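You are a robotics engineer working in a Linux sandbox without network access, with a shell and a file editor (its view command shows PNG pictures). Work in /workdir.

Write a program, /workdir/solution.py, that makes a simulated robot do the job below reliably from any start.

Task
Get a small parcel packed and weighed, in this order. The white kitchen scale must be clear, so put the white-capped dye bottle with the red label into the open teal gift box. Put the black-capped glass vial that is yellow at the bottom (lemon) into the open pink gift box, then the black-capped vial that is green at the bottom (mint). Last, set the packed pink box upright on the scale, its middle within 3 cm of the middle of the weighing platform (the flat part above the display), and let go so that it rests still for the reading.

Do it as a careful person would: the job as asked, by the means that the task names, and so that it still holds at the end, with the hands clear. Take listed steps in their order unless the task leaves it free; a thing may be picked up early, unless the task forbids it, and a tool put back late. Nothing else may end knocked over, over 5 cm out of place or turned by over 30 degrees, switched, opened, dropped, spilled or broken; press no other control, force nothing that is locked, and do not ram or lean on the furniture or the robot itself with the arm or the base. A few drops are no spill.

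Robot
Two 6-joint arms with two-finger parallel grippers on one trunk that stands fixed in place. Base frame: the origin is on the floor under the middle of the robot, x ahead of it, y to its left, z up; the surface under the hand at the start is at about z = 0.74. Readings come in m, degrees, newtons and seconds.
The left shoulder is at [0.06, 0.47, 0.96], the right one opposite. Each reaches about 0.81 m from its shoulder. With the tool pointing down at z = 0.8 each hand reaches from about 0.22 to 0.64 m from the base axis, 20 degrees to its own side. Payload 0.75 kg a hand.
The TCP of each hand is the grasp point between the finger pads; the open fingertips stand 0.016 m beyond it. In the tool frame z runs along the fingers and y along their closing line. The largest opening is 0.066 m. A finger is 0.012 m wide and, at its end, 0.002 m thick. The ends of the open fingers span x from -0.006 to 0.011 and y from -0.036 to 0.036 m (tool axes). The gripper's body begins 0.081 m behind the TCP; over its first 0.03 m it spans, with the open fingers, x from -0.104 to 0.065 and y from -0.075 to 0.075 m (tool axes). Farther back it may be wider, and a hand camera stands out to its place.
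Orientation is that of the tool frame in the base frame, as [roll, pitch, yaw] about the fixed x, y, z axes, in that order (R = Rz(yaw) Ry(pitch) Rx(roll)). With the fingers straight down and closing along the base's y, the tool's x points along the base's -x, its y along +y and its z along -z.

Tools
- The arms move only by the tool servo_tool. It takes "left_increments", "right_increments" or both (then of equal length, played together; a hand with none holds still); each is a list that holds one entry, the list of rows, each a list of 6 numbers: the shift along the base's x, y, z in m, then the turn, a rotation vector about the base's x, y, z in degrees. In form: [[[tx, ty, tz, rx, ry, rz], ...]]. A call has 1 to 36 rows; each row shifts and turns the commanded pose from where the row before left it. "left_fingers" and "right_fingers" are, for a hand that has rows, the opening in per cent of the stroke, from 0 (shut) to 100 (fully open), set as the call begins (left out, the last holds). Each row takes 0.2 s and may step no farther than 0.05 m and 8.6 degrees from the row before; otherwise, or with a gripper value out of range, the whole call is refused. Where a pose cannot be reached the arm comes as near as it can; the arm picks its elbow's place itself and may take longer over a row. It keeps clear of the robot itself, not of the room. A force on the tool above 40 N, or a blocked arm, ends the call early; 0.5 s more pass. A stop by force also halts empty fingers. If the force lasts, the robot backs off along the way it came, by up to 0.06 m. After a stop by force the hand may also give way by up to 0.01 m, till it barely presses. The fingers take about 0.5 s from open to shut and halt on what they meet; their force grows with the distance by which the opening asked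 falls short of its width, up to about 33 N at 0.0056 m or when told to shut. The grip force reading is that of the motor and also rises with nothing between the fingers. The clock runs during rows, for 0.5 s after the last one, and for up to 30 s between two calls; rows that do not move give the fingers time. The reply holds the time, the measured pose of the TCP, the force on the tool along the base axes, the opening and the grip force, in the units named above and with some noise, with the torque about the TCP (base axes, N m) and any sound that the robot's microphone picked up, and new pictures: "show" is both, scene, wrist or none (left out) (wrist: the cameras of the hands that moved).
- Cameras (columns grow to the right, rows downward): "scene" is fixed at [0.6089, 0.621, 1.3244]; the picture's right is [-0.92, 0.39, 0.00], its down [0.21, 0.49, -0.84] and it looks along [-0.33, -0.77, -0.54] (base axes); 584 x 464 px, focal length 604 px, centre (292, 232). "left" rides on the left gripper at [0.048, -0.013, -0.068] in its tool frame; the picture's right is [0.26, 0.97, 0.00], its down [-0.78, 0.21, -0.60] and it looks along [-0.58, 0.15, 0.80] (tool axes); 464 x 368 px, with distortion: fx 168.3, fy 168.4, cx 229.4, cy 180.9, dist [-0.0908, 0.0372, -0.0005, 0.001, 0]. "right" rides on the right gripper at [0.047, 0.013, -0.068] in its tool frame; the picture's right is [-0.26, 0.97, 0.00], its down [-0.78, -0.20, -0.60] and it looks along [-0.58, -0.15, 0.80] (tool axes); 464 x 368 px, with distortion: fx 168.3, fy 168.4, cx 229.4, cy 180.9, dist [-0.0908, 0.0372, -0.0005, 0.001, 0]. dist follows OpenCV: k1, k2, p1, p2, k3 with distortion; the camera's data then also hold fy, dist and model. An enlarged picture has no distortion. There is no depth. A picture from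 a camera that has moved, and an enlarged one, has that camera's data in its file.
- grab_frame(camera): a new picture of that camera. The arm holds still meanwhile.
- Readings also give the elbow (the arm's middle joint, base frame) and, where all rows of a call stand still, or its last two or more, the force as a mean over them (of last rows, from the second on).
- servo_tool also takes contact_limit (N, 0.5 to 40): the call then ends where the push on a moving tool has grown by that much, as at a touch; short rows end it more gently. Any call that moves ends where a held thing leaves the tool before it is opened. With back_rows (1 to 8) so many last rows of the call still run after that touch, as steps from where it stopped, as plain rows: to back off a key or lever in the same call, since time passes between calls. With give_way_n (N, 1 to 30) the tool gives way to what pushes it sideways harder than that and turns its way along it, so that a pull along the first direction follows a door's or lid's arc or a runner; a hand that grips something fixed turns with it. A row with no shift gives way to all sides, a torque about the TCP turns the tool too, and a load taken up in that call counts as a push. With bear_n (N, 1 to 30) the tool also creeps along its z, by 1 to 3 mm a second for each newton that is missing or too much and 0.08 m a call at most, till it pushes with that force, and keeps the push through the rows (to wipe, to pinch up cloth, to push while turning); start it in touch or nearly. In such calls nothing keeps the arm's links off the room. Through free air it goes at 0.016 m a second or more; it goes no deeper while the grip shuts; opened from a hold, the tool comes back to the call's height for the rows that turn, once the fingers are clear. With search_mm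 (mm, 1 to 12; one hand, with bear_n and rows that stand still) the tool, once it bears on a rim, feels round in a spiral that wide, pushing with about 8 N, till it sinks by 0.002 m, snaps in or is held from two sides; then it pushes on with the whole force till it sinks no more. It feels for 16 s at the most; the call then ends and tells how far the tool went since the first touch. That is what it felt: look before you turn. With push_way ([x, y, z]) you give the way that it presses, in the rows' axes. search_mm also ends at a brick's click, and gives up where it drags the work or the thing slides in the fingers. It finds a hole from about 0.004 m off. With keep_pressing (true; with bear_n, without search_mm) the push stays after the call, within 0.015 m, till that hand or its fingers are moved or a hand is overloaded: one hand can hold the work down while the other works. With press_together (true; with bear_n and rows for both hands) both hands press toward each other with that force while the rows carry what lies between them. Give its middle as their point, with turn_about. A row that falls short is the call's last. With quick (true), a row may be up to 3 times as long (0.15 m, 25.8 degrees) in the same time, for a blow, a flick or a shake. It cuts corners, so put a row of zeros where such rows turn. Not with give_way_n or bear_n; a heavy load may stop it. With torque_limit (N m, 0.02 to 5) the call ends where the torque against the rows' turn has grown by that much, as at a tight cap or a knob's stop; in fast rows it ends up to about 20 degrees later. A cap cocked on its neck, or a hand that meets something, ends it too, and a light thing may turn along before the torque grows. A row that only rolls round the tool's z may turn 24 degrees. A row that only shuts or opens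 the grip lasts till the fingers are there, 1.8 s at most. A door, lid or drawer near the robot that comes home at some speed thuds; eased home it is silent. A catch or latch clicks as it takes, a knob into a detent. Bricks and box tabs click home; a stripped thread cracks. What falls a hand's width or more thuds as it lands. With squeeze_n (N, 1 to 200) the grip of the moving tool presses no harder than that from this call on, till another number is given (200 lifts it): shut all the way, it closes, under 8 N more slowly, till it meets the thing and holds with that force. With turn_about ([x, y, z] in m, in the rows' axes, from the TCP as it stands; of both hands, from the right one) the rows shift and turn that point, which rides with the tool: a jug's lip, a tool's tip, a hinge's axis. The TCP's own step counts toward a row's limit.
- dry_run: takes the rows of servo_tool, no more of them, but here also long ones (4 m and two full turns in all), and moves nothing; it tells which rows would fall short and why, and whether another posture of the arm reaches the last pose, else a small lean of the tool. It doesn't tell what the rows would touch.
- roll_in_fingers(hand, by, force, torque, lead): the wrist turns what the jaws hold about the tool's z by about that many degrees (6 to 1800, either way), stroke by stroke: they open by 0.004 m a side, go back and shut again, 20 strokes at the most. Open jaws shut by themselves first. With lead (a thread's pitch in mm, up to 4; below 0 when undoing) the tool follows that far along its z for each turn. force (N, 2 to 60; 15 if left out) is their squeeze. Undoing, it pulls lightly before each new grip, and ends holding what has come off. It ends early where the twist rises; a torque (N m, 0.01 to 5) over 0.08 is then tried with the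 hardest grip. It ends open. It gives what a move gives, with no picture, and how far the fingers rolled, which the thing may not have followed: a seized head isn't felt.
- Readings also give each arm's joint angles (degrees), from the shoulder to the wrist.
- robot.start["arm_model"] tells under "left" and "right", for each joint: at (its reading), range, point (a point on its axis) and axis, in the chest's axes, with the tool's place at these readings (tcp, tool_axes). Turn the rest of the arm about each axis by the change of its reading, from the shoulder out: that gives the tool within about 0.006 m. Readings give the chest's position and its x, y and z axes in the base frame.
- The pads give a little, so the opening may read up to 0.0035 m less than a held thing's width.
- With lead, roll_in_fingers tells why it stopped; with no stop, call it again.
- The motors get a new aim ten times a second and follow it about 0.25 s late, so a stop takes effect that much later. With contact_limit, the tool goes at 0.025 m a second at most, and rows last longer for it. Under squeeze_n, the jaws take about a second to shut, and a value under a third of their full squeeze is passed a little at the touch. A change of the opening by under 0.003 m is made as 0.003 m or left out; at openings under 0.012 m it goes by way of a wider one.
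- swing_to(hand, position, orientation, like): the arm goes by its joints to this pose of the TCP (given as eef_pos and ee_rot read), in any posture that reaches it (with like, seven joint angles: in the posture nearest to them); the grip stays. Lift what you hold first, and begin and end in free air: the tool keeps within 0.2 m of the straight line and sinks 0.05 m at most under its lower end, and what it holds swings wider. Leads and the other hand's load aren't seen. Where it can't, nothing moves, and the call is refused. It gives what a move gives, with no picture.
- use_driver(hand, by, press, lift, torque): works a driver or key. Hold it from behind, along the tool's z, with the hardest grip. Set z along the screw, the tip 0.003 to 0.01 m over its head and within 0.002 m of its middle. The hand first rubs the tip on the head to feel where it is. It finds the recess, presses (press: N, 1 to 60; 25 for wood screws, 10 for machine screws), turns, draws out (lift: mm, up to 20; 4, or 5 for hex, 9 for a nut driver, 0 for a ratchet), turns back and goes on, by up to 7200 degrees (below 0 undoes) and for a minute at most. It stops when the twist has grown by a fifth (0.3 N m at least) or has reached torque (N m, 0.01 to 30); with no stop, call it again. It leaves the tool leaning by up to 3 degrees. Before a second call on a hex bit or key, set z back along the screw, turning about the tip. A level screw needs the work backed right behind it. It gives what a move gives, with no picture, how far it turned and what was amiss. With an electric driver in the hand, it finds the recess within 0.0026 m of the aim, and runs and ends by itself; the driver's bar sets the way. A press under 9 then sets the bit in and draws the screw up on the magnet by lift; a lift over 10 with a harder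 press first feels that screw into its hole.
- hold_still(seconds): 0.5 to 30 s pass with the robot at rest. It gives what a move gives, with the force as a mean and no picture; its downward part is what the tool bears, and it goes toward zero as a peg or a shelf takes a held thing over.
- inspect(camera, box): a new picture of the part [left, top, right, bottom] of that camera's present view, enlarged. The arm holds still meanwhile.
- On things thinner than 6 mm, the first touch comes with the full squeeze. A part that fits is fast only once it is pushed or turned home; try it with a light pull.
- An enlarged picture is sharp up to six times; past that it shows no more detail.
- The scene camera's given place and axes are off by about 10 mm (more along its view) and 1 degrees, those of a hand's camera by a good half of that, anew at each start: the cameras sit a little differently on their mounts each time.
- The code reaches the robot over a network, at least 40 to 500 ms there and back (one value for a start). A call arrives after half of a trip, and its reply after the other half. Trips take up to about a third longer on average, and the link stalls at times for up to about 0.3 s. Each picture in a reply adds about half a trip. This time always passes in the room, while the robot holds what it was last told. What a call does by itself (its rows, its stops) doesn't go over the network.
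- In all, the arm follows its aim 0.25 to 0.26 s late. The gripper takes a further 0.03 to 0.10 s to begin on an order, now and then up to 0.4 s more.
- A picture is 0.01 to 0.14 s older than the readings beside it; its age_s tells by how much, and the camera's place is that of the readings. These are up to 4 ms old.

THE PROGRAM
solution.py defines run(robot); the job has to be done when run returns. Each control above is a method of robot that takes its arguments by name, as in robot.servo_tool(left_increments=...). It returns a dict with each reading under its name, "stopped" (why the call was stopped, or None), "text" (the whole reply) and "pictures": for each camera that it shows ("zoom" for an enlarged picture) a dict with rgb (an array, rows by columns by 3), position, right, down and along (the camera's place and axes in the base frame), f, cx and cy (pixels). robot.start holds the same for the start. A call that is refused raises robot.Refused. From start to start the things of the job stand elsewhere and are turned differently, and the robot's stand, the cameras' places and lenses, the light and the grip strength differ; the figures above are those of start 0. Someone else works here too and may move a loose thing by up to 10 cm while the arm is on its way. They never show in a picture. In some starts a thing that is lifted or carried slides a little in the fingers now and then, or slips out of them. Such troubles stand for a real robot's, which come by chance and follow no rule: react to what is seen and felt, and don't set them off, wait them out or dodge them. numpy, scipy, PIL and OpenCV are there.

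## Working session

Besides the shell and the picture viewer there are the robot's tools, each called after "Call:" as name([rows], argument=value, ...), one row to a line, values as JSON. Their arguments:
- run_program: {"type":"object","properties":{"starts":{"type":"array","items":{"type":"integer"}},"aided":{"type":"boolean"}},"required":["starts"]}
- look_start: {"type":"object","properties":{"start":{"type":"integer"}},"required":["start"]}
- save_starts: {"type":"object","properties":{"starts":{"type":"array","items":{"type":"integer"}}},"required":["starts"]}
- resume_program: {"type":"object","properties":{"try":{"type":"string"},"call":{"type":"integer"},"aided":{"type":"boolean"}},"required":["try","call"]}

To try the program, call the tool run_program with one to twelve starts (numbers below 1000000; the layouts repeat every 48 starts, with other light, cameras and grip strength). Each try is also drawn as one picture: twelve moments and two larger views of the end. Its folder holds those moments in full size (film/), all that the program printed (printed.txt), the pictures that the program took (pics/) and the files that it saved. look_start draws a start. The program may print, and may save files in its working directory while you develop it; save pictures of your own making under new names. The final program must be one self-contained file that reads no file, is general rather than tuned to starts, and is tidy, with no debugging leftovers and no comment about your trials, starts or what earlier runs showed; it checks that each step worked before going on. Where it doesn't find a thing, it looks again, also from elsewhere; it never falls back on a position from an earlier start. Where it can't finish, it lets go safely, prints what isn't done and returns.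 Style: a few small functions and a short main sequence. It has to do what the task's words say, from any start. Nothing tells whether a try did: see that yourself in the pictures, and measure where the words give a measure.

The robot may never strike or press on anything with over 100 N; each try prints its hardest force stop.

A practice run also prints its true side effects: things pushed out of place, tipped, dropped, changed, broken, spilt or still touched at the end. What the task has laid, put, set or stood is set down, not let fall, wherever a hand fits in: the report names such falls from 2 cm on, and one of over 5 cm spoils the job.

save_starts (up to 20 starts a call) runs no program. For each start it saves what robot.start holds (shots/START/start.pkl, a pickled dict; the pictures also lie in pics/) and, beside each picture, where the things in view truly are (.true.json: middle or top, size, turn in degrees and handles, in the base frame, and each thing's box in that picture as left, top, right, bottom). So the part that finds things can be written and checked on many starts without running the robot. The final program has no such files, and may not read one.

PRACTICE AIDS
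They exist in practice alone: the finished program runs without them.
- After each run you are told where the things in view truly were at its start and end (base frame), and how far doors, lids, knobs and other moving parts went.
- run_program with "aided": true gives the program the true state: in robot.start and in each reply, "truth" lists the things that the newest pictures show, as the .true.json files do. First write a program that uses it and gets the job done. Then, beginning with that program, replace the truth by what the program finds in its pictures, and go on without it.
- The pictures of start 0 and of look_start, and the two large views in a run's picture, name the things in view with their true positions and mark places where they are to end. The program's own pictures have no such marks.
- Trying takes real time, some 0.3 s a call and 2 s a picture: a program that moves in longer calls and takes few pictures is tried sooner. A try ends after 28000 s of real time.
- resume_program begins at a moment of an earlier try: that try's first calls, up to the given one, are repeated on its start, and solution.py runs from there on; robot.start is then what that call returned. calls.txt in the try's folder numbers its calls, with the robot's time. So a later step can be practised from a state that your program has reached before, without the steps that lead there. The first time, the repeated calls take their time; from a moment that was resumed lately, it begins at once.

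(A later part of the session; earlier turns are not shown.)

Call:
run_program(starts=[8,11,12,13,15,16,20,21,22,23,25,28], aided=true)

```text
start 8: the program ran to its end; ended at 172 s after 134 calls; force stops 0; side effects: none; picture: runs/012_start8/film.png
truly, at the start (base frame, m): red dye bottle middle [0.308, 0.15, 0.792], turned -90.0 degrees; gift box middle [0.519, 0.247, 0.788], turned -38.0 degrees; lemon scent vial middle [0.43, 0.02, 0.768], turned -90.0 degrees; gift box middle [0.309, -0.076, 0.788], turned 113.0 degrees; mint scent vial middle [0.37, -0.23, 0.768], turned -90.0 degrees; kitchen scale pan top [0.308, 0.15, 0.758], turned -90.0 degrees; vial cap middle [0.37, -0.23, 0.793], turned -90.0 degrees; red dye lid middle [0.308, 0.15, 0.833], turned to -0.0 degrees (shut 0.0, open 165.0); bottle cap middle [0.308, 0.15, 0.823], turned -90.0 degrees; vial cap middle [0.43, 0.02, 0.793], turned -90.0 degrees; spare cup middle [0.48, -0.26, 0.763], turned -90.0 degrees; kitchen scale middle [0.29, 0.15, 0.749], turned -90.0 degrees; stir stick middle [0.54, -0.14, 0.741], turned 70.0 degrees; kitchen scale tare button middle [0.204, 0.095, 0.759], slid to -0.0 (shut 0.0, open 0.002); spare cup middle [0.465, -0.36, 0.763], turned -90.0 degrees; mould lid middle [0.682, -0.061, 0.774], turned to -0.0 degrees (shut 0.0, open 172.0)
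truly, at the end (base frame, m): red dye bottle middle [0.532, 0.236, 0.778], turned -80.0 degrees; gift box middle [0.519, 0.247, 0.788], turned -38.0 degrees; lemon scent vial middle [0.307, 0.156, 0.79], turned -129.0 degrees; gift box middle [0.31, 0.15, 0.806], turned 93.0 degrees; mint scent vial middle [0.344, 0.145, 0.79], turned -104.0 degrees; kitchen scale pan top [0.308, 0.15, 0.758], turned -90.0 degrees; vial cap middle [0.307, 0.156, 0.815], turned -129.0 degrees; vial cap middle [0.344, 0.145, 0.815], turned -104.0 degrees; measuring jug middle [0.465, -0.525, 0.812], turned -90.0 degrees; kitchen scale middle [0.29, 0.15, 0.749], turned -90.0 degrees; spare cup middle [0.465, -0.36, 0.763], turned -90.0 degrees; kitchen scale tare button middle [0.204, 0.095, 0.759], slid to -0.0 (shut 0.0, open 0.002); spare cup middle [0.48, -0.26, 0.763], turned -90.0 degrees; red dye lid middle [0.532, 0.236, 0.819], turned to -0.0 degrees (shut 0.0, open 165.0); bottle cap middle [0.532, 0.236, 0.809], turned -80.0 degrees
truly, parts that move: red dye lid turns from 0 (shut) to 165 (open) degrees: -0 at the start, -0 to 0.3 on the way, -0 at the end; kitchen scale tare button slides from 0 (shut) to 2 (open) mm: -0 at the start, -0 to -0 on the way, -0 at the end; mould lid turns from 0 (shut) to 172 (open) degrees: -0 at the start, -0 to -0 on the way, -0 at the end
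The parcel is packed and stands on the scale.

start 11: the program ran to its end; ended at 244 s after 183 calls; force stops 0; side effects: none; picture: runs/012_start11/film.png
truly, at the start (base frame, m): red dye bottle middle [0.408, 0.1, 0.792], turned -90.0 degrees; gift box middle [0.626, 0.156, 0.788], turned 56.0 degrees; lemon scent vial middle [0.53, -0.03, 0.768], turned -90.0 degrees; gift box middle [0.371, -0.11, 0.788], turned -71.0 degrees; mint scent vial middle [0.47, -0.28, 0.768], turned -90.0 degrees; kitchen scale pan top [0.408, 0.1, 0.758], turned -90.0 degrees; red dye lid middle [0.408, 0.1, 0.833], turned to -0.0 degrees (shut 0.0, open 165.0); bottle cap middle [0.408, 0.1, 0.823], turned -90.0 degrees; vial cap middle [0.47, -0.28, 0.793], turned -90.0 degrees; kitchen scale tare button middle [0.304, 0.045, 0.759], slid to -0.0 (shut 0.0, open 0.002); kitchen scale middle [0.39, 0.1, 0.749], turned -90.0 degrees; vial cap middle [0.53, -0.03, 0.793], turned -90.0 degrees; spare cup middle [0.58, -0.31, 0.763], turned -90.0 degrees; stir stick middle [0.64, -0.19, 0.741], turned 70.0 degrees
truly, at the end (base frame, m): gift box middle [0.626, 0.156, 0.788], turned 56.0 degrees; lemon scent vial middle [0.405, 0.073, 0.772], turned 170.0 degrees; gift box middle [0.409, 0.094, 0.806], turned -11.0 degrees; mint scent vial middle [0.415, 0.123, 0.79], turned -72.0 degrees; vial cap middle [0.415, 0.123, 0.815], turned -72.0 degrees; kitchen scale middle [0.39, 0.1, 0.749], turned -90.0 degrees
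truly, parts that move: red dye lid turns from 0 (shut) to 165 (open) degrees: -0 at the start, -0 to -0 on the way, -0 at the end; kitchen scale tare button slides from 0 (shut) to 2 (open) mm: -0 at the start, -0 to -0 on the way, -0 at the end; mould lid turns from 0 (shut) to 172 (open) degrees: -0 at the start, -0 to -0 on the way, -0 at the end
Trying again: the lemon vial has slipped out
Trying again: the mint vial has slipped out
The parcel is packed and stands on the scale.

start 12: the program ran to its end; ended at 203 s after 180 calls; force stops 0; side effects: none; picture: runs/012_start12/film.png
truly, at the start (base frame, m): red dye bottle middle [0.358, 0.2, 0.792], turned -90.0 degrees; gift box middle [0.637, 0.189, 0.788], turned -83.0 degrees; lemon scent vial middle [0.48, 0.07, 0.768], turned -90.0 degrees; gift box middle [0.331, -0.041, 0.788], turned 137.0 degrees; mint scent vial middle [0.42, -0.18, 0.768], turned -90.0 degrees; kitchen scale pan top [0.358, 0.2, 0.758], turned -90.0 degrees; red dye lid middle [0.358, 0.2, 0.833], turned to -0.0 degrees (shut 0.0, open 165.0); bottle cap middle [0.358, 0.2, 0.823], turned -90.0 degrees; vial cap middle [0.42, -0.18, 0.793], turned -90.0 degrees; kitchen scale tare button middle [0.254, 0.145, 0.759], slid to -0.0 (shut 0.0, open 0.002); kitchen scale middle [0.34, 0.2, 0.749], turned -90.0 degrees; vial cap middle [0.48, 0.07, 0.793], turned -90.0 degrees; spare cup middle [0.53, -0.21, 0.763], turned -90.0 degrees
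truly, at the end (base frame, m): red dye bottle middle [0.632, 0.194, 0.778], turned -100.0 degrees; gift box middle [0.637, 0.189, 0.788], turned -83.0 degrees; lemon scent vial middle [0.352, 0.202, 0.79], turned -19.0 degrees; gift box middle [0.359, 0.201, 0.806], turned 177.0 degrees; mint scent vial middle [0.358, 0.169, 0.79], turned -41.0 degrees; kitchen scale pan top [0.358, 0.2, 0.758], turned -90.0 degrees; vial cap middle [0.352, 0.202, 0.815], turned -19.0 degrees; vial cap middle [0.358, 0.169, 0.815], turned -41.0 degrees; kitchen scale middle [0.34, 0.2, 0.749], turned -90.0 degrees; kitchen scale tare button middle [0.254, 0.145, 0.759], slid to -0.0 (shut 0.0, open 0.002); measuring jug middle [0.515, -0.475, 0.812], turned -90.0 degrees; spare cup middle [0.515, -0.31, 0.763], turned -90.0 degrees
truly, parts that move: red dye lid turns from 0 (shut) to 165 (open) degrees: -0 at the start, -0 to -0 on the way, -0 at the end; kitchen scale tare button slides from 0 (shut) to 2 (open) mm: -0 at the start, -0 to -0 on the way, -0 at the end; mould lid turns from 0 (shut) to 172 (open) degrees: -0 at the start, -0 to -0 on the way, -0 at the end
Trying again: the lemon vial has slipped out
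Trying again: the lemon vial has slipped out
The parcel is packed and stands on the scale.

start 13: the program ran to its end; ended at 201 s after 139 calls; force stops 0; side effects: none; picture: runs/012_start13/film.png
truly, at the start (base frame, m): red dye bottle middle [0.358, 0.15, 0.792], turned -90.0 degrees; gift box middle [0.546, 0.195, 0.788], turned -107.0 degrees; lemon scent vial middle [0.48, 0.02, 0.768], turned -90.0 degrees; gift box middle [0.311, -0.058, 0.788], turned 134.0 degrees; mint scent vial middle [0.42, -0.23, 0.768], turned -90.0 degrees; kitchen scale pan top [0.358, 0.15, 0.758], turned -90.0 degrees; red dye lid middle [0.358, 0.15, 0.833], turned to -0.0 degrees (shut 0.0, open 165.0); bottle cap middle [0.358, 0.15, 0.823], turned -90.0 degrees; kitchen scale middle [0.34, 0.15, 0.749], turned -90.0 degrees; vial cap middle [0.42, -0.23, 0.793], turned -90.0 degrees; kitchen scale tare button middle [0.254, 0.095, 0.759], slid to -0.0 (shut 0.0, open 0.002); vial cap middle [0.48, 0.02, 0.793], turned -90.0 degrees; spare cup middle [0.53, -0.26, 0.763], turned -90.0 degrees; spare cup middle [0.515, -0.36, 0.763], turned -90.0 degrees
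truly, at the end (base frame, m): red dye bottle middle [0.526, 0.199, 0.778], turned -60.0 degrees; gift box middle [0.546, 0.195, 0.788], turned -107.0 degrees; lemon scent vial middle [0.353, 0.137, 0.79], turned -50.0 degrees; gift box middle [0.355, 0.146, 0.806], turned 172.0 degrees; mint scent vial middle [0.362, 0.18, 0.79], turned -40.0 degrees; kitchen scale pan top [0.358, 0.15, 0.758], turned -90.0 degrees; vial cap middle [0.362, 0.18, 0.815], turned -40.0 degrees; vial cap middle [0.353, 0.137, 0.815], turned -50.0 degrees; kitchen scale middle [0.34, 0.15, 0.749], turned -90.0 degrees; measuring jug middle [0.515, -0.525, 0.812], turned -90.0 degrees; kitchen scale tare button middle [0.254, 0.095, 0.759], slid to -0.0 (shut 0.0, open 0.002); spare cup middle [0.515, -0.36, 0.763], turned -90.0 degrees; red dye lid middle [0.526, 0.199, 0.819], turned to 0.0 degrees (shut 0.0, open 165.0); bottle cap middle [0.526, 0.199, 0.809], turned -60.0 degrees; spare cup middle [0.53, -0.26, 0.763], turned -90.0 degrees
truly, parts that move: red dye lid turns from 0 (shut) to 165 (open) degrees: -0 at the start, -0 to -0 on the way, 0 at the end; kitchen scale tare button slides from 0 (shut) to 2 (open) mm: -0 at the start, -0 to -0 on the way, -0 at the end; mould lid turns from 0 (shut) to 172 (open) degrees: -0 at the start, -0 to -0 on the way, -0 at the end
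The parcel is packed and stands on the scale.

start 15: the program ran to its end; ended at 192 s after 148 calls; force stops 0; side effects: none; picture: runs/012_start15/film.png
truly, at the start (base frame, m): red dye bottle middle [0.408, 0.15, 0.792], turned -90.0 degrees; gift box middle [0.61, 0.274, 0.788], turned 60.0 degrees; lemon scent vial middle [0.53, 0.02, 0.768], turned -90.0 degrees; gift box middle [0.382, -0.048, 0.788], turned 122.0 degrees; mint scent vial middle [0.47, -0.23, 0.768], turned -90.0 degrees; kitchen scale pan top [0.408, 0.15, 0.758], turned -90.0 degrees; red dye lid middle [0.408, 0.15, 0.833], turned to -0.0 degrees (shut 0.0, open 165.0); bottle cap middle [0.408, 0.15, 0.823], turned -90.0 degrees; kitchen scale tare button middle [0.304, 0.095, 0.759], slid to -0.0 (shut 0.0, open 0.002); vial cap middle [0.47, -0.23, 0.793], turned -90.0 degrees; kitchen scale middle [0.39, 0.15, 0.749], turned -90.0 degrees; vial cap middle [0.53, 0.02, 0.793], turned -90.0 degrees
truly, at the end (base frame, m): red dye bottle middle [0.595, 0.279, 0.778], turned -90.0 degrees; gift box middle [0.61, 0.274, 0.788], turned 60.0 degrees; lemon scent vial middle [0.418, 0.154, 0.79], turned -50.0 degrees; gift box middle [0.414, 0.145, 0.806], turned 172.0 degrees; mint scent vial middle [0.401, 0.122, 0.79], turned -39.0 degrees; kitchen scale pan top [0.408, 0.15, 0.758], turned -90.0 degrees; vial cap middle [0.418, 0.154, 0.815], turned -50.0 degrees; vial cap middle [0.401, 0.122, 0.815], turned -39.0 degrees; kitchen scale middle [0.39, 0.15, 0.749], turned -90.0 degrees; kitchen scale tare button middle [0.304, 0.095, 0.759], slid to -0.0 (shut 0.0, open 0.002); measuring jug middle [0.565, -0.525, 0.812], turned -90.0 degrees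; spare cup middle [0.565, -0.36, 0.763], turned -90.0 degrees
truly, parts that move: red dye lid turns from 0 (shut) to 165 (open) degrees: -0 at the start, -0 to -0 on the way, -0 at the end; kitchen scale tare button slides from 0 (shut) to 2 (open) mm: -0 at the start, -0 to -0 on the way, -0 at the end; mould lid turns from 0 (shut) to 172 (open) degrees: -0 at the start, -0 to -0 on the way, -0 at the end
The parcel is packed and stands on the scale.

start 16: the program ran to its end; ended at 355 s after 199 calls; force stops 0; side effects: none; picture: runs/012_start16/film.png
truly, at the start (base frame, m): red dye bottle middle [0.408, 0.15, 0.792], turned -90.0 degrees; gift box middle [0.583, 0.135, 0.788], turned 92.0 degrees; lemon scent vial middle [0.53, 0.02, 0.768], turned -90.0 degrees; gift box middle [0.4, -0.112, 0.788], turned -2.0 degrees; mint scent vial middle [0.47, -0.23, 0.768], turned -90.0 degrees; kitchen scale pan top [0.408, 0.15, 0.758], turned -90.0 degrees; red dye lid middle [0.408, 0.15, 0.833], turned to -0.0 degrees (shut 0.0, open 165.0); bottle cap middle [0.408, 0.15, 0.823], turned -90.0 degrees; kitchen scale middle [0.39, 0.15, 0.749], turned -90.0 degrees; vial cap middle [0.47, -0.23, 0.793], turned -90.0 degrees; kitchen scale tare button middle [0.304, 0.095, 0.759], slid to -0.0 (shut 0.0, open 0.002); vial cap middle [0.53, 0.02, 0.793], turned -90.0 degrees; spare cup middle [0.58, -0.26, 0.763], turned -90.0 degrees; stir stick middle [0.64, -0.14, 0.741], turned 70.0 degrees; spare cup middle [0.565, -0.36, 0.763], turned -90.0 degrees
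truly, at the end (base frame, m): red dye bottle middle [0.597, 0.139, 0.759], turned -96.0 degrees; gift box middle [0.583, 0.135, 0.788], turned 92.0 degrees; lemon scent vial middle [0.411, 0.171, 0.772], turned 144.0 degrees; gift box middle [0.411, 0.149, 0.806], turned 90.0 degrees; mint scent vial middle [0.447, 0.179, 0.772], turned -1.0 degrees; kitchen scale pan top [0.408, 0.15, 0.758], turned -90.0 degrees; vial cap middle [0.426, 0.191, 0.771], turned 144.0 degrees; vial cap middle [0.447, 0.204, 0.771], turned -1.0 degrees; kitchen scale middle [0.39, 0.15, 0.749], turned -90.0 degrees; kitchen scale tare button middle [0.304, 0.095, 0.759], slid to -0.0 (shut 0.0, open 0.002); measuring jug middle [0.565, -0.525, 0.812], turned -90.0 degrees; spare cup middle [0.565, -0.36, 0.763], turned -90.0 degrees
truly, parts that move: red dye lid turns from 0 (shut) to 165 (open) degrees: -0 at the start, -0 to -0 on the way, -0 at the end; kitchen scale tare button slides from 0 (shut) to 2 (open) mm: -0 at the start, -0 to -0 on the way, -0 at the end; mould lid turns from 0 (shut) to 172 (open) degrees: -0 at the start, -0 to -0 on the way, -0 at the end
Trying again: the dye bottle has slipped out
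The parcel is packed and stands on the scale.

start 20: the program ran to its end; ended at 389 s after 347 calls; force stops 0; side effects: none; picture: runs/012_start20/film.png
truly, at the start (base frame, m): red dye bottle middle [0.358, 0.15, 0.792], turned -90.0 degrees; gift box middle [0.536, 0.219, 0.788], turned 94.0 degrees; lemon scent vial middle [0.48, 0.02, 0.768], turned -90.0 degrees; gift box middle [0.394, -0.086, 0.788], turned 162.0 degrees; mint scent vial middle [0.42, -0.23, 0.768], turned -90.0 degrees; kitchen scale pan top [0.358, 0.15, 0.758], turned -90.0 degrees; red dye lid middle [0.358, 0.15, 0.833], turned to -0.0 degrees (shut 0.0, open 165.0); bottle cap middle [0.358, 0.15, 0.823], turned -90.0 degrees; kitchen scale middle [0.34, 0.15, 0.749], turned -90.0 degrees; vial cap middle [0.42, -0.23, 0.793], turned -90.0 degrees; kitchen scale tare button middle [0.254, 0.095, 0.759], slid to -0.0 (shut 0.0, open 0.002); vial cap middle [0.48, 0.02, 0.793], turned -90.0 degrees; spare cup middle [0.53, -0.26, 0.763], turned -90.0 degrees; stir stick middle [0.59, -0.14, 0.741], turned 70.0 degrees; spare cup middle [0.515, -0.36, 0.763], turned -90.0 degrees
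truly, at the end (base frame, m): red dye bottle middle [0.519, 0.218, 0.778], turned -51.0 degrees; gift box middle [0.536, 0.219, 0.788], turned 94.0 degrees; lemon scent vial middle [0.363, 0.15, 0.79], turned -130.0 degrees; gift box middle [0.359, 0.151, 0.806], turned 92.0 degrees; mint scent vial middle [0.328, 0.147, 0.79], turned -140.0 degrees; kitchen scale pan top [0.358, 0.15, 0.758], turned -90.0 degrees; vial cap middle [0.328, 0.147, 0.815], turned -140.0 degrees; vial cap middle [0.363, 0.15, 0.815], turned -130.0 degrees; kitchen scale middle [0.34, 0.15, 0.749], turned -90.0 degrees; measuring jug middle [0.515, -0.525, 0.812], turned -90.0 degrees; kitchen scale tare button middle [0.254, 0.095, 0.759], slid to -0.0 (shut 0.0, open 0.002); spare cup middle [0.515, -0.36, 0.763], turned -90.0 degrees; red dye lid middle [0.519, 0.217, 0.819], turned to -0.0 degrees (shut 0.0, open 165.0); bottle cap middle [0.519, 0.218, 0.809], turned -51.0 degrees; spare cup middle [0.53, -0.26, 0.763], turned -90.0 degrees
truly, parts that move: red dye lid turns from 0 (shut) to 165 (open) degrees: -0 at the start, -0 to -0 on the way, -0 at the end; kitchen scale tare button slides from 0 (shut) to 2 (open) mm: -0 at the start, -0 to -0 on the way, -0 at the end; mould lid turns from 0 (shut) to 172 (open) degrees: -0 at the start, -0 to -0 on the way, -0 at the end
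Trying again: the mint vial isn't where it was
The parcel is packed and stands on the scale.

start 21: the program ran to its end; ended at 221 s after 138 calls; force stops 0; side effects: none; picture: runs/012_start21/film.png
truly, at the start (base frame, m): red dye bottle middle [0.358, 0.1, 0.792], turned -90.0 degrees; gift box middle [0.549, 0.199, 0.788], turned 107.0 degrees; lemon scent vial middle [0.48, -0.03, 0.768], turned -90.0 degrees; gift box middle [0.274, -0.121, 0.788], turned -101.0 degrees; mint scent vial middle [0.42, -0.28, 0.768], turned -90.0 degrees; kitchen scale pan top [0.358, 0.1, 0.758], turned -90.0 degrees; red dye lid middle [0.358, 0.1, 0.833], turned to -0.0 degrees (shut 0.0, open 165.0); bottle cap middle [0.358, 0.1, 0.823], turned -90.0 degrees; vial cap middle [0.42, -0.28, 0.793], turned -90.0 degrees; kitchen scale middle [0.34, 0.1, 0.749], turned -90.0 degrees; kitchen scale tare button middle [0.254, 0.045, 0.759], slid to -0.0 (shut 0.0, open 0.002); vial cap middle [0.48, -0.03, 0.793], turned -90.0 degrees; spare cup middle [0.53, -0.31, 0.763], turned -90.0 degrees; stir stick middle [0.59, -0.19, 0.741], turned 70.0 degrees; spare cup middle [0.515, -0.41, 0.763], turned -90.0 degrees; mould lid middle [0.732, -0.111, 0.774], turned to -0.0 degrees (shut 0.0, open 172.0)
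truly, at the end (base frame, m): red dye bottle middle [0.559, 0.192, 0.778], turned -51.0 degrees; gift box middle [0.549, 0.199, 0.788], turned 107.0 degrees; lemon scent vial middle [0.389, 0.104, 0.79], turned -122.0 degrees; gift box middle [0.361, 0.1, 0.806], turned -171.0 degrees; mint scent vial middle [0.344, 0.1, 0.79], turned -111.0 degrees; kitchen scale pan top [0.358, 0.1, 0.758], turned -90.0 degrees; vial cap middle [0.344, 0.1, 0.815], turned -111.0 degrees; spare cup middle [0.515, -0.41, 0.763], turned -90.0 degrees; vial cap middle [0.389, 0.104, 0.815], turned -122.0 degrees; measuring jug middle [0.515, -0.575, 0.812], turned -90.0 degrees; spare cup middle [0.53, -0.31, 0.763], turned -90.0 degrees; kitchen scale middle [0.34, 0.1, 0.749], turned -90.0 degrees; kitchen scale tare button middle [0.254, 0.045, 0.759], slid to -0.0 (shut 0.0, open 0.002)
truly, parts that move: red dye lid turns from 0 (shut) to 165 (open) degrees: -0 at the start, -0 to -0 on the way, -0 at the end; kitchen scale tare button slides from 0 (shut) to 2 (open) mm: -0 at the start, -0 to -0 on the way, -0 at the end; mould lid turns from 0 (shut) to 172 (open) degrees: -0 at the start, -0 to -0 on the way, -0 at the end
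The parcel is packed and stands on the scale.

start 22: the program ran to its end; ended at 177 s after 140 calls; force stops 0; side effects: none; picture: runs/012_start22/film.png
truly, at the start (base frame, m): red dye bottle middle [0.358, 0.2, 0.792], turned -90.0 degrees; gift box middle [0.6, 0.296, 0.788], turned -1.0 degrees; lemon scent vial middle [0.48, 0.07, 0.768], turned -90.0 degrees; gift box middle [0.303, -0.028, 0.788], turned -7.0 degrees; mint scent vial middle [0.42, -0.18, 0.768], turned -90.0 degrees; kitchen scale pan top [0.358, 0.2, 0.758], turned -90.0 degrees; red dye lid middle [0.358, 0.2, 0.833], turned to -0.0 degrees (shut 0.0, open 165.0); bottle cap middle [0.358, 0.2, 0.823], turned -90.0 degrees; vial cap middle [0.42, -0.18, 0.793], turned -90.0 degrees; vial cap middle [0.48, 0.07, 0.793], turned -90.0 degrees; kitchen scale tare button middle [0.254, 0.145, 0.759], slid to -0.0 (shut 0.0, open 0.002); kitchen scale middle [0.34, 0.2, 0.749], turned -90.0 degrees; spare cup middle [0.53, -0.21, 0.763], turned -90.0 degrees; stir stick middle [0.59, -0.09, 0.741], turned 70.0 degrees
truly, at the end (base frame, m): red dye bottle middle [0.584, 0.3, 0.778], turned -60.0 degrees; gift box middle [0.6, 0.296, 0.788], turned -1.0 degrees; lemon scent vial middle [0.358, 0.176, 0.79], turned -129.0 degrees; gift box middle [0.356, 0.199, 0.806], turned 4.0 degrees; mint scent vial middle [0.353, 0.227, 0.79], turned -26.0 degrees; kitchen scale pan top [0.358, 0.2, 0.758], turned -90.0 degrees; vial cap middle [0.353, 0.227, 0.815], turned -26.0 degrees; vial cap middle [0.358, 0.176, 0.815], turned -129.0 degrees; kitchen scale middle [0.34, 0.2, 0.749], turned -90.0 degrees; kitchen scale tare button middle [0.254, 0.145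, 0.759], slid to -0.0 (shut 0.0, open 0.002); measuring jug middle [0.515, -0.475, 0.812], turned -90.0 degrees; spare cup middle [0.515, -0.31, 0.763], turned -90.0 degrees; red dye lid middle [0.584, 0.299, 0.819], turned to -0.0 degrees (shut 0.0, open 165.0); bottle cap middle [0.584, 0.3, 0.809], turned -60.0 degrees
truly, parts that move: red dye lid turns from 0 (shut) to 165 (open) degrees: -0 at the start, -0 to -0 on the way, -0 at the end; kitchen scale tare button slides from 0 (shut) to 2 (open) mm: -0 at the start, -0 to -0 on the way, -0 at the end; mould lid turns from 0 (shut) to 172 (open) degrees: -0 at the start, -0 to -0 on the way, -0 at the end
The parcel is packed and stands on the scale.

start 23: the program ran to its end; ended at 223 s after 142 calls; force stops 0; side effects: none; picture: runs/012_start23/film.png
truly, at the start (base frame, m): red dye bottle middle [0.358, 0.15, 0.792], turned -90.0 degrees; gift box middle [0.603, 0.142, 0.788], turned -88.0 degrees; lemon scent vial middle [0.48, 0.02, 0.768], turned -90.0 degrees; gift box middle [0.303, -0.121, 0.788], turned -109.0 degrees; mint scent vial middle [0.42, -0.23, 0.768], turned -90.0 degrees; kitchen scale pan top [0.358, 0.15, 0.758], turned -90.0 degrees; red dye lid middle [0.358, 0.15, 0.833], turned to -0.0 degrees (shut 0.0, open 165.0); bottle cap middle [0.358, 0.15, 0.823], turned -90.0 degrees; kitchen scale tare button middle [0.254, 0.095, 0.759], slid to -0.0 (shut 0.0, open 0.002); kitchen scale middle [0.34, 0.15, 0.749], turned -90.0 degrees; vial cap middle [0.42, -0.23, 0.793], turned -90.0 degrees; vial cap middle [0.48, 0.02, 0.793], turned -90.0 degrees; spare cup middle [0.53, -0.26, 0.763], turned -90.0 degrees
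truly, at the end (base frame, m): red dye bottle middle [0.59, 0.146, 0.778], turned -78.0 degrees; gift box middle [0.603, 0.142, 0.788], turned -88.0 degrees; lemon scent vial middle [0.393, 0.147, 0.79], turned -123.0 degrees; gift box middle [0.357, 0.144, 0.806], turned -91.0 degrees; mint scent vial middle [0.351, 0.118, 0.79], turned -43.0 degrees; kitchen scale pan top [0.358, 0.15, 0.758], turned -90.0 degrees; vial cap middle [0.393, 0.147, 0.815], turned -123.0 degrees; vial cap middle [0.351, 0.118, 0.815], turned -43.0 degrees; kitchen scale middle [0.34, 0.15, 0.749], turned -90.0 degrees; measuring jug middle [0.515, -0.525, 0.812], turned -90.0 degrees; kitchen scale tare button middle [0.254, 0.095, 0.759], slid to -0.0 (shut 0.0, open 0.002); spare cup middle [0.515, -0.36, 0.763], turned -90.0 degrees; spare cup middle [0.53, -0.26, 0.763], turned -90.0 degrees
truly, parts that move: red dye lid turns from 0 (shut) to 165 (open) degrees: -0 at the start, -0 to -0 on the way, -0 at the end; kitchen scale tare button slides from 0 (shut) to 2 (open) mm: -0 at the start, -0 to -0 on the way, -0 at the end; mould lid turns from 0 (shut) to 172 (open) degrees: -0 at the start, -0 to -0 on the way, -0 at the end
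The parcel is packed and stands on the scale.

start 25: the program ran to its end; ended at 168 s after 139 calls; force stops 0; side effects: none; picture: runs/012_start25/film.png
truly, at the start (base frame, m): red dye bottle middle [0.358, 0.15, 0.792], turned -90.0 degrees; gift box middle [0.588, 0.243, 0.788], turned 85.0 degrees; lemon scent vial middle [0.48, 0.02, 0.768], turned -90.0 degrees; gift box middle [0.35, -0.065, 0.788], turned 159.0 degrees; mint scent vial middle [0.42, -0.23, 0.768], turned -90.0 degrees; kitchen scale pan top [0.358, 0.15, 0.758], turned -90.0 degrees; red dye lid middle [0.358, 0.15, 0.833], turned to -0.0 degrees (shut 0.0, open 165.0); bottle cap middle [0.358, 0.15, 0.823], turned -90.0 degrees; kitchen scale middle [0.34, 0.15, 0.749], turned -90.0 degrees; kitchen scale tare button middle [0.254, 0.095, 0.759], slid to -0.0 (shut 0.0, open 0.002); vial cap middle [0.48, 0.02, 0.793], turned -90.0 degrees; vial cap middle [0.42, -0.23, 0.793], turned -90.0 degrees; spare cup middle [0.53, -0.26, 0.763], turned -90.0 degrees
truly, at the end (base frame, m): red dye bottle middle [0.572, 0.246, 0.778], turned -51.0 degrees; gift box middle [0.588, 0.243, 0.788], turned 85.0 degrees; lemon scent vial middle [0.351, 0.159, 0.79], turned -45.0 degrees; gift box middle [0.361, 0.15, 0.806], turned 179.0 degrees; mint scent vial middle [0.362, 0.13, 0.79], turned -38.0 degrees; kitchen scale pan top [0.358, 0.15, 0.758], turned -90.0 degrees; vial cap middle [0.351, 0.159, 0.815], turned -45.0 degrees; vial cap middle [0.362, 0.13, 0.815], turned -38.0 degrees; kitchen scale middle [0.34, 0.15, 0.749], turned -90.0 degrees; measuring jug middle [0.515, -0.525, 0.812], turned -90.0 degrees; spare cup middle [0.515, -0.36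, 0.763], turned -90.0 degrees; spare cup middle [0.53, -0.26, 0.763], turned -90.0 degrees; red dye lid middle [0.572, 0.245, 0.819], turned to -0.0 degrees (shut 0.0, open 165.0); bottle cap middle [0.572, 0.246, 0.809], turned -51.0 degrees
truly, parts that move: red dye lid turns from 0 (shut) to 165 (open) degrees: -0 at the start, -0 to 0.1 on the way, -0 at the end; kitchen scale tare button slides from 0 (shut) to 2 (open) mm: -0 at the start, -0 to -0 on the way, -0 at the end; mould lid turns from 0 (shut) to 172 (open) degrees: -0 at the start, -0 to -0 on the way, -0 at the end
The parcel is packed and stands on the scale.

start 28: the program ran to its end; ended at 205 s after 138 calls; force stops 0; side effects: none; picture: runs/012_start28/film.png
truly, at the start (base frame, m): red dye bottle middle [0.408, 0.15, 0.792], turned -90.0 degrees; gift box middle [0.608, 0.2, 0.788], turned 104.0 degrees; lemon scent vial middle [0.53, 0.02, 0.768], turned -90.0 degrees; gift box middle [0.323, -0.129, 0.788], turned -74.0 degrees; mint scent vial middle [0.47, -0.23, 0.768], turned -90.0 degrees; kitchen scale pan top [0.408, 0.15, 0.758], turned -90.0 degrees; red dye lid middle [0.408, 0.15, 0.833], turned to -0.0 degrees (shut 0.0, open 165.0); bottle cap middle [0.408, 0.15, 0.823], turned -90.0 degrees; kitchen scale tare button middle [0.304, 0.095, 0.759], slid to -0.0 (shut 0.0, open 0.002); kitchen scale middle [0.39, 0.15, 0.749], turned -90.0 degrees; vial cap middle [0.53, 0.02, 0.793], turned -90.0 degrees; vial cap middle [0.47, -0.23, 0.793], turned -90.0 degrees
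truly, at the end (base frame, m): red dye bottle middle [0.621, 0.193, 0.778], turned -102.0 degrees; gift box middle [0.608, 0.2, 0.788], turned 104.0 degrees; lemon scent vial middle [0.399, 0.154, 0.79], turned -71.0 degrees; gift box middle [0.404, 0.147, 0.806], turned -4.0 degrees; mint scent vial middle [0.402, 0.113, 0.79], turned -40.0 degrees; kitchen scale pan top [0.408, 0.15, 0.758], turned -90.0 degrees; vial cap middle [0.399, 0.154, 0.815], turned -71.0 degrees; vial cap middle [0.402, 0.113, 0.815], turned -40.0 degrees; kitchen scale middle [0.39, 0.15, 0.749], turned -90.0 degrees; kitchen scale tare button middle [0.304, 0.095, 0.759], slid to -0.0 (shut 0.0, open 0.002); measuring jug middle [0.565, -0.525, 0.812], turned -90.0 degrees; spare cup middle [0.565, -0.36, 0.763], turned -90.0 degrees
truly, parts that move: red dye lid turns from 0 (shut) to 165 (open) degrees: -0 at the start, -0 to 0.2 on the way, -0 at the end; kitchen scale tare button slides from 0 (shut) to 2 (open) mm: -0 at the start, -0 to -0 on the way, -0 at the end; mould lid turns from 0 (shut) to 172 (open) degrees: -0 at the start, -0 to -0 on the way, -0 at the end
The parcel is packed and stands on the scale.
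```

```bash
cd /workdir && grep -v "  mv \| fit " runs/012_start20/dev.txt | awk -F'[][]' '$2>=80' | cut -c1-150 | head -120
```

```text
[80] TOUCH lemon vial [ 0.9 -2.6 -1.5]
[84] SPOT left pink box m0.84 s0.90 [ 0.396 -0.084  0.741] [3. 1. 1.]
[85] SPOT left lemon vial m1.00 s1.00 [ 0.402 -0.083  0.74 ] [ 6.  0. -3.]
[85] PLAN mint vial left head-83 tilt32 15.4s
[88] SPOT left pink box m0.95 s0.79 [ 0.393 -0.081  0.736] [-1.  4. -3.]
[89]  search mint vial 0.12 [0.27, 0.23, 0.22, 0.1] 0.1s
[90]  search mint vial 0.12 [0.4, 0.36, 0.24, 0.2] 0.8s
[93] SPOT left mint vial None
[93] PRINT Trying again: the mint vial isn't where it was
[94] SPOT left pink box m0.97 s0.79 [ 0.393 -0.08   0.737] [-1.  5. -3.]
[95]  search mint vial 0.12 [0.31, 0.31, 0.27, 0.16] 0.1s
[96]  search mint vial 0.12 [0.38, 0.36, 0.33, 0.2] 0.8s
[99]  search mint vial 0.3 [0.41, 0.41, 0.4, 0.35] 0.5s
[102]  search mint vial 0.3 [0.58, 0.5, 0.48, 0.47] 4.3s
[105] SPOT left mint vial None
[107]  search mint vial 0.12 [0.47, 0.43, 0.2, 0.18] 0.1s
[109]  search mint vial 0.12 [0.46, 0.46, 0.36, 0.26] 0.7s
[111]  search mint vial 0.3 [0.48, 0.45, 0.44, 0.42] 0.4s
[114]  search mint vial 0.3 [0.54, 0.53, 0.5, 0.5] 4.8s
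[116] SPOT scene mint vial None
[118] SPOT left pink box m0.95 s0.65 [ 0.397 -0.083  0.737] [ 3.  3. -2.]
[119]  search mint vial 0.12 [0.37, 0.26, 0.22, 0.1] 0.1s
[121]  search mint vial 0.12 [0.41, 0.38, 0.23, 0.15] 0.7s
[123]  search mint vial 0.3 [0.4, 0.34, 0.32, 0.3] 0.4s
[125]  search mint vial 0.3 [0.54, 0.5, 0.46, 0.43] 3.8s
[128] SPOT left mint vial None
[132] SPOT left pink box m0.96 s0.39 [ 0.399 -0.086  0.738] [ 5. -0. -2.]
[133]  search mint vial 0.12 [0.38, 0.31, 0.28, 0.17] 0.1s
[136]  search mint vial 0.12 [0.39, 0.39, 0.34, 0.24] 0.7s
[139]  search mint vial 0.3 [0.4, 0.38, 0.35, 0.34] 0.5s
[142]  search mint vial 0.3 [0.52, 0.51, 0.43, 0.41] 4.3s
[145] SPOT left mint vial None
[147] SPOT left pink box m0.95 s0.45 [ 0.399 -0.082  0.738] [ 5.  5. -1.]
[147]  search mint vial 0.12 [0.25, 0.2, 0.11, 0.07] 0.0s
[149]  search mint vial 0.12 [0.34, 0.33, 0.27, 0.25] 0.7s
[151]  search mint vial 0.3 [0.47, 0.46, 0.37, 0.37] 0.3s
[154]  search mint vial 0.3 [0.54, 0.53, 0.52, 0.48] 4.6s
[157] SPOT left mint vial None
[159]  search mint vial 0.12 [0.07, 0.06] 0.0s
[159]  search mint vial 0.12 [0.29, 0.23] 0.3s
[161]  search mint vial 0.3 [0.5, 0.46, 0.35, 0.34] 0.2s
[164]  search mint vial 0.3 [0.55, 0.52, 0.5, 0.47] 4.0s
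[167] SPOT left mint vial None
[169] SPOT left pink box m0.88 s0.61 [ 0.399 -0.08   0.74 ] [5. 6. 1.]
[170]  search mint vial 0.12 [0.56, 0.17, 0.14, 0.09] 0.0s
[170]  search mint vial 0.12 [0.48, 0.32, 0.16, 0.16] 0.7s
[172]  search mint vial 0.3 [0.62, 0.55, 0.46, 0.45] 0.3s
[175]  search mint vial 0.3 [0.6, 0.58, 0.53, 0.52] 4.7s
[178] SPOT left mint vial None
[180]  search mint vial 0.12 [0.38, 0.3, 0.29, 0.16] 0.0s
[183]  search mint vial 0.12 [0.48, 0.48, 0.29, 0.24] 0.7s
[186]  search mint vial 0.3 [0.47, 0.47, 0.47, 0.45] 0.3s
[189]  search mint vial 0.3 [0.61, 0.6, 0.54, 0.52] 4.6s
[192] SPOT left mint vial None
[194] SPOT scene pink box m0.92 s1.00 [ 0.395 -0.082  0.734] [ 2.  3. -5.]
[195]  search mint vial 0.12 [0.47, 0.44, 0.43, 0.19] 0.0s
[197]  search mint vial 0.12 [0.46, 0.45, 0.35, 0.25] 0.6s
[200]  search mint vial 0.3 [0.51, 0.48, 0.48, 0.46] 0.4s
[203]  search mint vial 0.3 [0.6, 0.55, 0.55, 0.54] 5.4s
[204] SPOT scene mint vial None
[206] SPOT right pink box m0.97 s0.59 [ 0.403 -0.079  0.74 ] [9. 8. 1.]
[207]  search mint vial 0.12 [0.61, 0.33, 0.32, 0.09] 0.1s
[208]  search mint vial 0.12 [0.54, 0.46, 0.36, 0.18] 0.7s
[210]  search mint vial 0.3 [0.68, 0.64, 0.38, 0.35] 0.5s
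[213]  search mint vial 0.3 [0.61, 0.59, 0.51, 0.5] 4.3s
[216] SPOT right mint vial None
[221] SPOT right pink box m0.89 s0.45 [ 0.402 -0.082  0.734] [ 8.  4. -6.]
[222]  search mint vial 0.12 [0.33, 0.33, 0.29, 0.27] 0.1s
[224]  search mint vial 0.12 [0.5, 0.4, 0.31, 0.26] 0.7s
[227]  search mint vial 0.3 [0.5, 0.48, 0.4, 0.35] 0.4s
[230]  search mint vial 0.3 [0.57, 0.54, 0.52, 0.5] 3.6s
[233] SPOT right mint vial None
[236] SPOT right pink box m0.87 s0.89 [ 0.393 -0.07   0.742] [-1. 16.  3.]
[237]  search mint vial 0.12 [0.52, 0.24, 0.22, 0.2] 0.0s
[240]  search mint vial 0.12 [0.57, 0.39, 0.38, 0.34] 0.6s
[243]  search mint vial 0.3 [0.61, 0.53, 0.52, 0.38] 0.3s
[244] SPOT right mint vial m0.96 s1.00 [ 0.437 -0.211  0.737] [17. 18. -2.]
[244] PLAN mint vial right head60 tilt0 1.7s
[248] SPOT right pink box m0.93 s0.55 [ 0.389 -0.083  0.736] [-5.  3. -3.]
[249] SPOT right mint vial m0.99 s1.00 [ 0.428 -0.225  0.736] [ 7.  5. -2.]
[249] PLAN mint vial right head60 tilt0 1.5s
[254] SPOT right mint vial m0.96 s1.00 [ 0.423 -0.223  0.737] [ 3.  7. -1.]
[257] SPOT right mint vial m0.97 s1.00 [ 0.423 -0.221  0.735] [ 3.  8. -4.]
[259] GRIP mint vial 0.0165 [ 1.9 -0.3  9. ]
[259] PLACE mint vial 0.25 [ 0.383 -0.113  0.801] head80 fall 0
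[262] SPOT right pink box m0.92 s0.68 [ 0.396 -0.074  0.738] [ 2. 13. -2.]
[262] PLACE mint vial 0.28 [ 0.389 -0.103  0.803] head80 fall 0
[264] SPOT right pink box m1.00 s0.57 [ 0.396 -0.075  0.737] [ 2. 11. -2.]
[264] PLACE mint vial 0.22 [ 0.389 -0.104  0.802] head80 fall 0
[272] TOUCH mint vial [-0.4 -0.5 -2.6]
[275] SPOT right pink box m0.87 s0.75 [ 0.396 -0.074  0.736] [ 2. 13. -4.]
[276] SPOT right mint vial m0.92 s1.00 [ 0.392 -0.106  0.735] [ 5. 12. -7.]
[276] PLAN pink box left head-13 tilt24 0.2s
[280] SPOT left pink box m0.92 s0.43 [ 0.392 -0.078  0.736] [-2.  8. -4.]
[280] SPOT left teal box m0.78 s0.65 [0.537 0.222 0.739] [ 1.  3. -0.]
[280] SPOT left scale m0.94 s0.68 [0.339 0.155 0.739] [-1.  5. -1.]
[283] SPOT left teal box m0.92 s0.73 [0.538 0.224 0.742] [2. 5. 2.]
[283] SPOT left pink box m0.82 s0.69 [ 0.398 -0.085  0.741] [5. 1. 1.]
[283] PLAN pink box left head-18 tilt28 0.1s
[287] SPOT left teal box m0.83 s0.48 [0.537 0.222 0.742] [0. 3. 3.]
[287]  search pink box 0.12 [0.55, 0.39, 0.33, 0.3] 0.1s
[287] SPOT left pink box m0.69 s0.36 [ 0.398 -0.086  0.74 ] [ 4. -0.  1.]
[291] SPOT scene pink box m0.98 s0.59 [ 0.395 -0.08   0.735] [ 2.  5. -4.]
[293] TRUTH moved lemon vial [0.396, -0.082, 0.772] -> [0.396, -0.08, 0.772] [0.744, 0.799] 0
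[293] TRUTH moved mint vial [0.387, -0.117, 0.772] -> [0.387, -0.114, 0.772] [0.744, 0.799] 0
[293] GRIP pink box 0.0021 [1.8 0.1 8.6]
[293] PLACE pink box 0.19 [0.422 0.16  0.85 ] head-88 fall 0
[293] CARRY 0.885
[296] SPOT left teal box m0.78 s0.40 [0.537 0.22  0.738] [ 2.  1. -1.]
[297] SPOT scene scale m0.94 s0.67 [0.345 0.163 0.742] [ 5. 12.  2.]
[297] PLACE pink box 0.16 [0.422 0.16  0.85 ] head-88 fall 0
[312] TOUCH pink box [ 0.  -2.8 -1.9]
[316]  search scale 0.12 [0.54, 0.49, 0.29, 0.26] 0.1s
[316]  search scale 0.3 [0.58, 0.48, 0.46, 0.46] 0.8s
[316] SPOT left scale None
[316] SPOT left pink box m0.86 s0.62 [0.358 0.158 0.757] [-2.  2. -1.]
[317] SPOT scene scale m0.85 s0.70 [0.345 0.161 0.742] [ 5. 11.  2.]
[317] SPOT scene pink box m0.78 s0.70 [0.361 0.155 0.748] [  1.  -0. -10.]
[317] PLAN pink box left head-89 tilt0 0.1s
[319]  search pink box 0.12 [0.56, 0.46, 0.22, 0.21] 0.1s
```

```bash
cd /workdir && grep  "PLAN\|PLACE\|GRIP\|TOUCH\|PRINT\|TRUTH\|CARRY\|LYING" runs/012_start16/dev.txt | cut -c1-170 | head -70
```

```text
[12] PLAN dye bottle left head-24 tilt20 2.1s
[16] PLAN dye bottle left head-24 tilt20 1.5s
[23] GRIP dye bottle 0.0222 [ 3.9 -0.1  8.3]
[23] PLACE dye bottle 0.30 [0.562 0.126 0.821] head-4 fall 0
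[24] PRINT Trying again: the dye bottle has slipped out
[29] SPOT left dye bottle m0.72 s1.00 [0.397 0.133 0.772] LYING [ 1. -9. -2.]
[29] PLAN dye bottle left head-112 tilt25 44.9s
[34] SPOT left dye bottle m0.71 s1.00 [0.397 0.131 0.771] LYING [  2. -11.  -2.]
[34] PLAN dye bottle left head-113 tilt17 47.0s
[38] SPOT left dye bottle m0.79 s1.00 [0.395 0.132 0.769] LYING [ -1. -11.  -4.]
[41] SPOT left dye bottle m0.74 s1.00 [0.395 0.132 0.769] LYING [ -1. -11.  -4.]
[44] TRUTH moved dye bottle [0.422, 0.171, 0.773] -> [0.422, 0.174, 0.773] [0.753, 0.793] 91
[44] GRIP dye bottle 0.029 [3.  1.3 6.4]
[44] PLACE dye bottle 0.60 [0.573 0.123 0.81 ] head0 fall 0.015
[50] PLACE dye bottle 0.61 [0.572 0.125 0.805] head0 fall 0.008
[53] PLACE dye bottle 0.59 [0.572 0.125 0.805] head0 fall 0.008
[56] TRUTH moved dye bottle [0.576, 0.141, 0.793] -> [0.597, 0.139, 0.759] [0.739, 0.779] 91
[60] SPOT left dye bottle m0.97 s0.76 [0.622 0.118 0.763] LYING [-14. -18.   4.]
[60] PLAN lemon vial right head48 tilt28 1.5s
[65] PLAN lemon vial right head24 tilt36 1.3s
[73] GRIP lemon vial 0.0186 [ 0.7 -0.   5.1]
[73] PLACE lemon vial 1.17 [ 0.389 -0.122  0.801] head-6 fall 0
[77] PLACE lemon vial 1.04 [ 0.396 -0.107  0.797] head-6 fall 0
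[79] PLACE lemon vial 0.94 [ 0.395 -0.104  0.798] head-6 fall 0
[87] TOUCH lemon vial [ 1.2  0.6 -0.9]
[92] PLAN mint vial right head72 tilt4 1.8s
[98] PLAN mint vial right head84 tilt0 1.9s
[105] GRIP mint vial 0.0166 [ 2.7 -0.3  9.8]
[105] PLACE mint vial 0.20 [ 0.396 -0.13   0.799] head84 fall 0
[108] PLACE mint vial 0.16 [ 0.392 -0.135  0.806] head74 fall 0
[117] TOUCH mint vial [-1.1  0.5 -3.3]
[121] PLAN pink box left head-94 tilt32 0.2s
[131] PLAN pink box left head-91 tilt36 0.0s
[140] GRIP pink box 0.002 [-1.6  1.8  5.3]
[140] PLACE pink box 0.30 [0.409 0.082 0.844] head-1 fall 0
[140] CARRY 0.955
[145] PLACE pink box 0.27 [0.409 0.082 0.844] head-1 fall 0
[159] TOUCH pink box [ 3.4 -1.5  2.9]
[164] PLAN pink box left head0 tilt0 0.1s
[170] PLAN pink box left head0 tilt0 0.0s
[177] TRUTH moved lemon vial [0.428, 0.183, 0.772] -> [0.428, 0.185, 0.772] [0.758, 0.786] 91
[177] TRUTH moved pink box [0.428, 0.162, 0.806] -> [0.427, 0.164, 0.806] [0.758, 0.855] 0
[177] GRIP pink box 0.002 [3.2 1.2 9. ]
[177] PLACE pink box 0.04 [0.41  0.206 0.848] head0 fall 0
[177] CARRY 0.884
[181] PLACE pink box 0.03 [0.41  0.206 0.848] head0 fall 0
[196] TOUCH pink box [ 2.6 -0.9  0. ]
[199] PRINT The parcel is packed and stands on the scale.
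```

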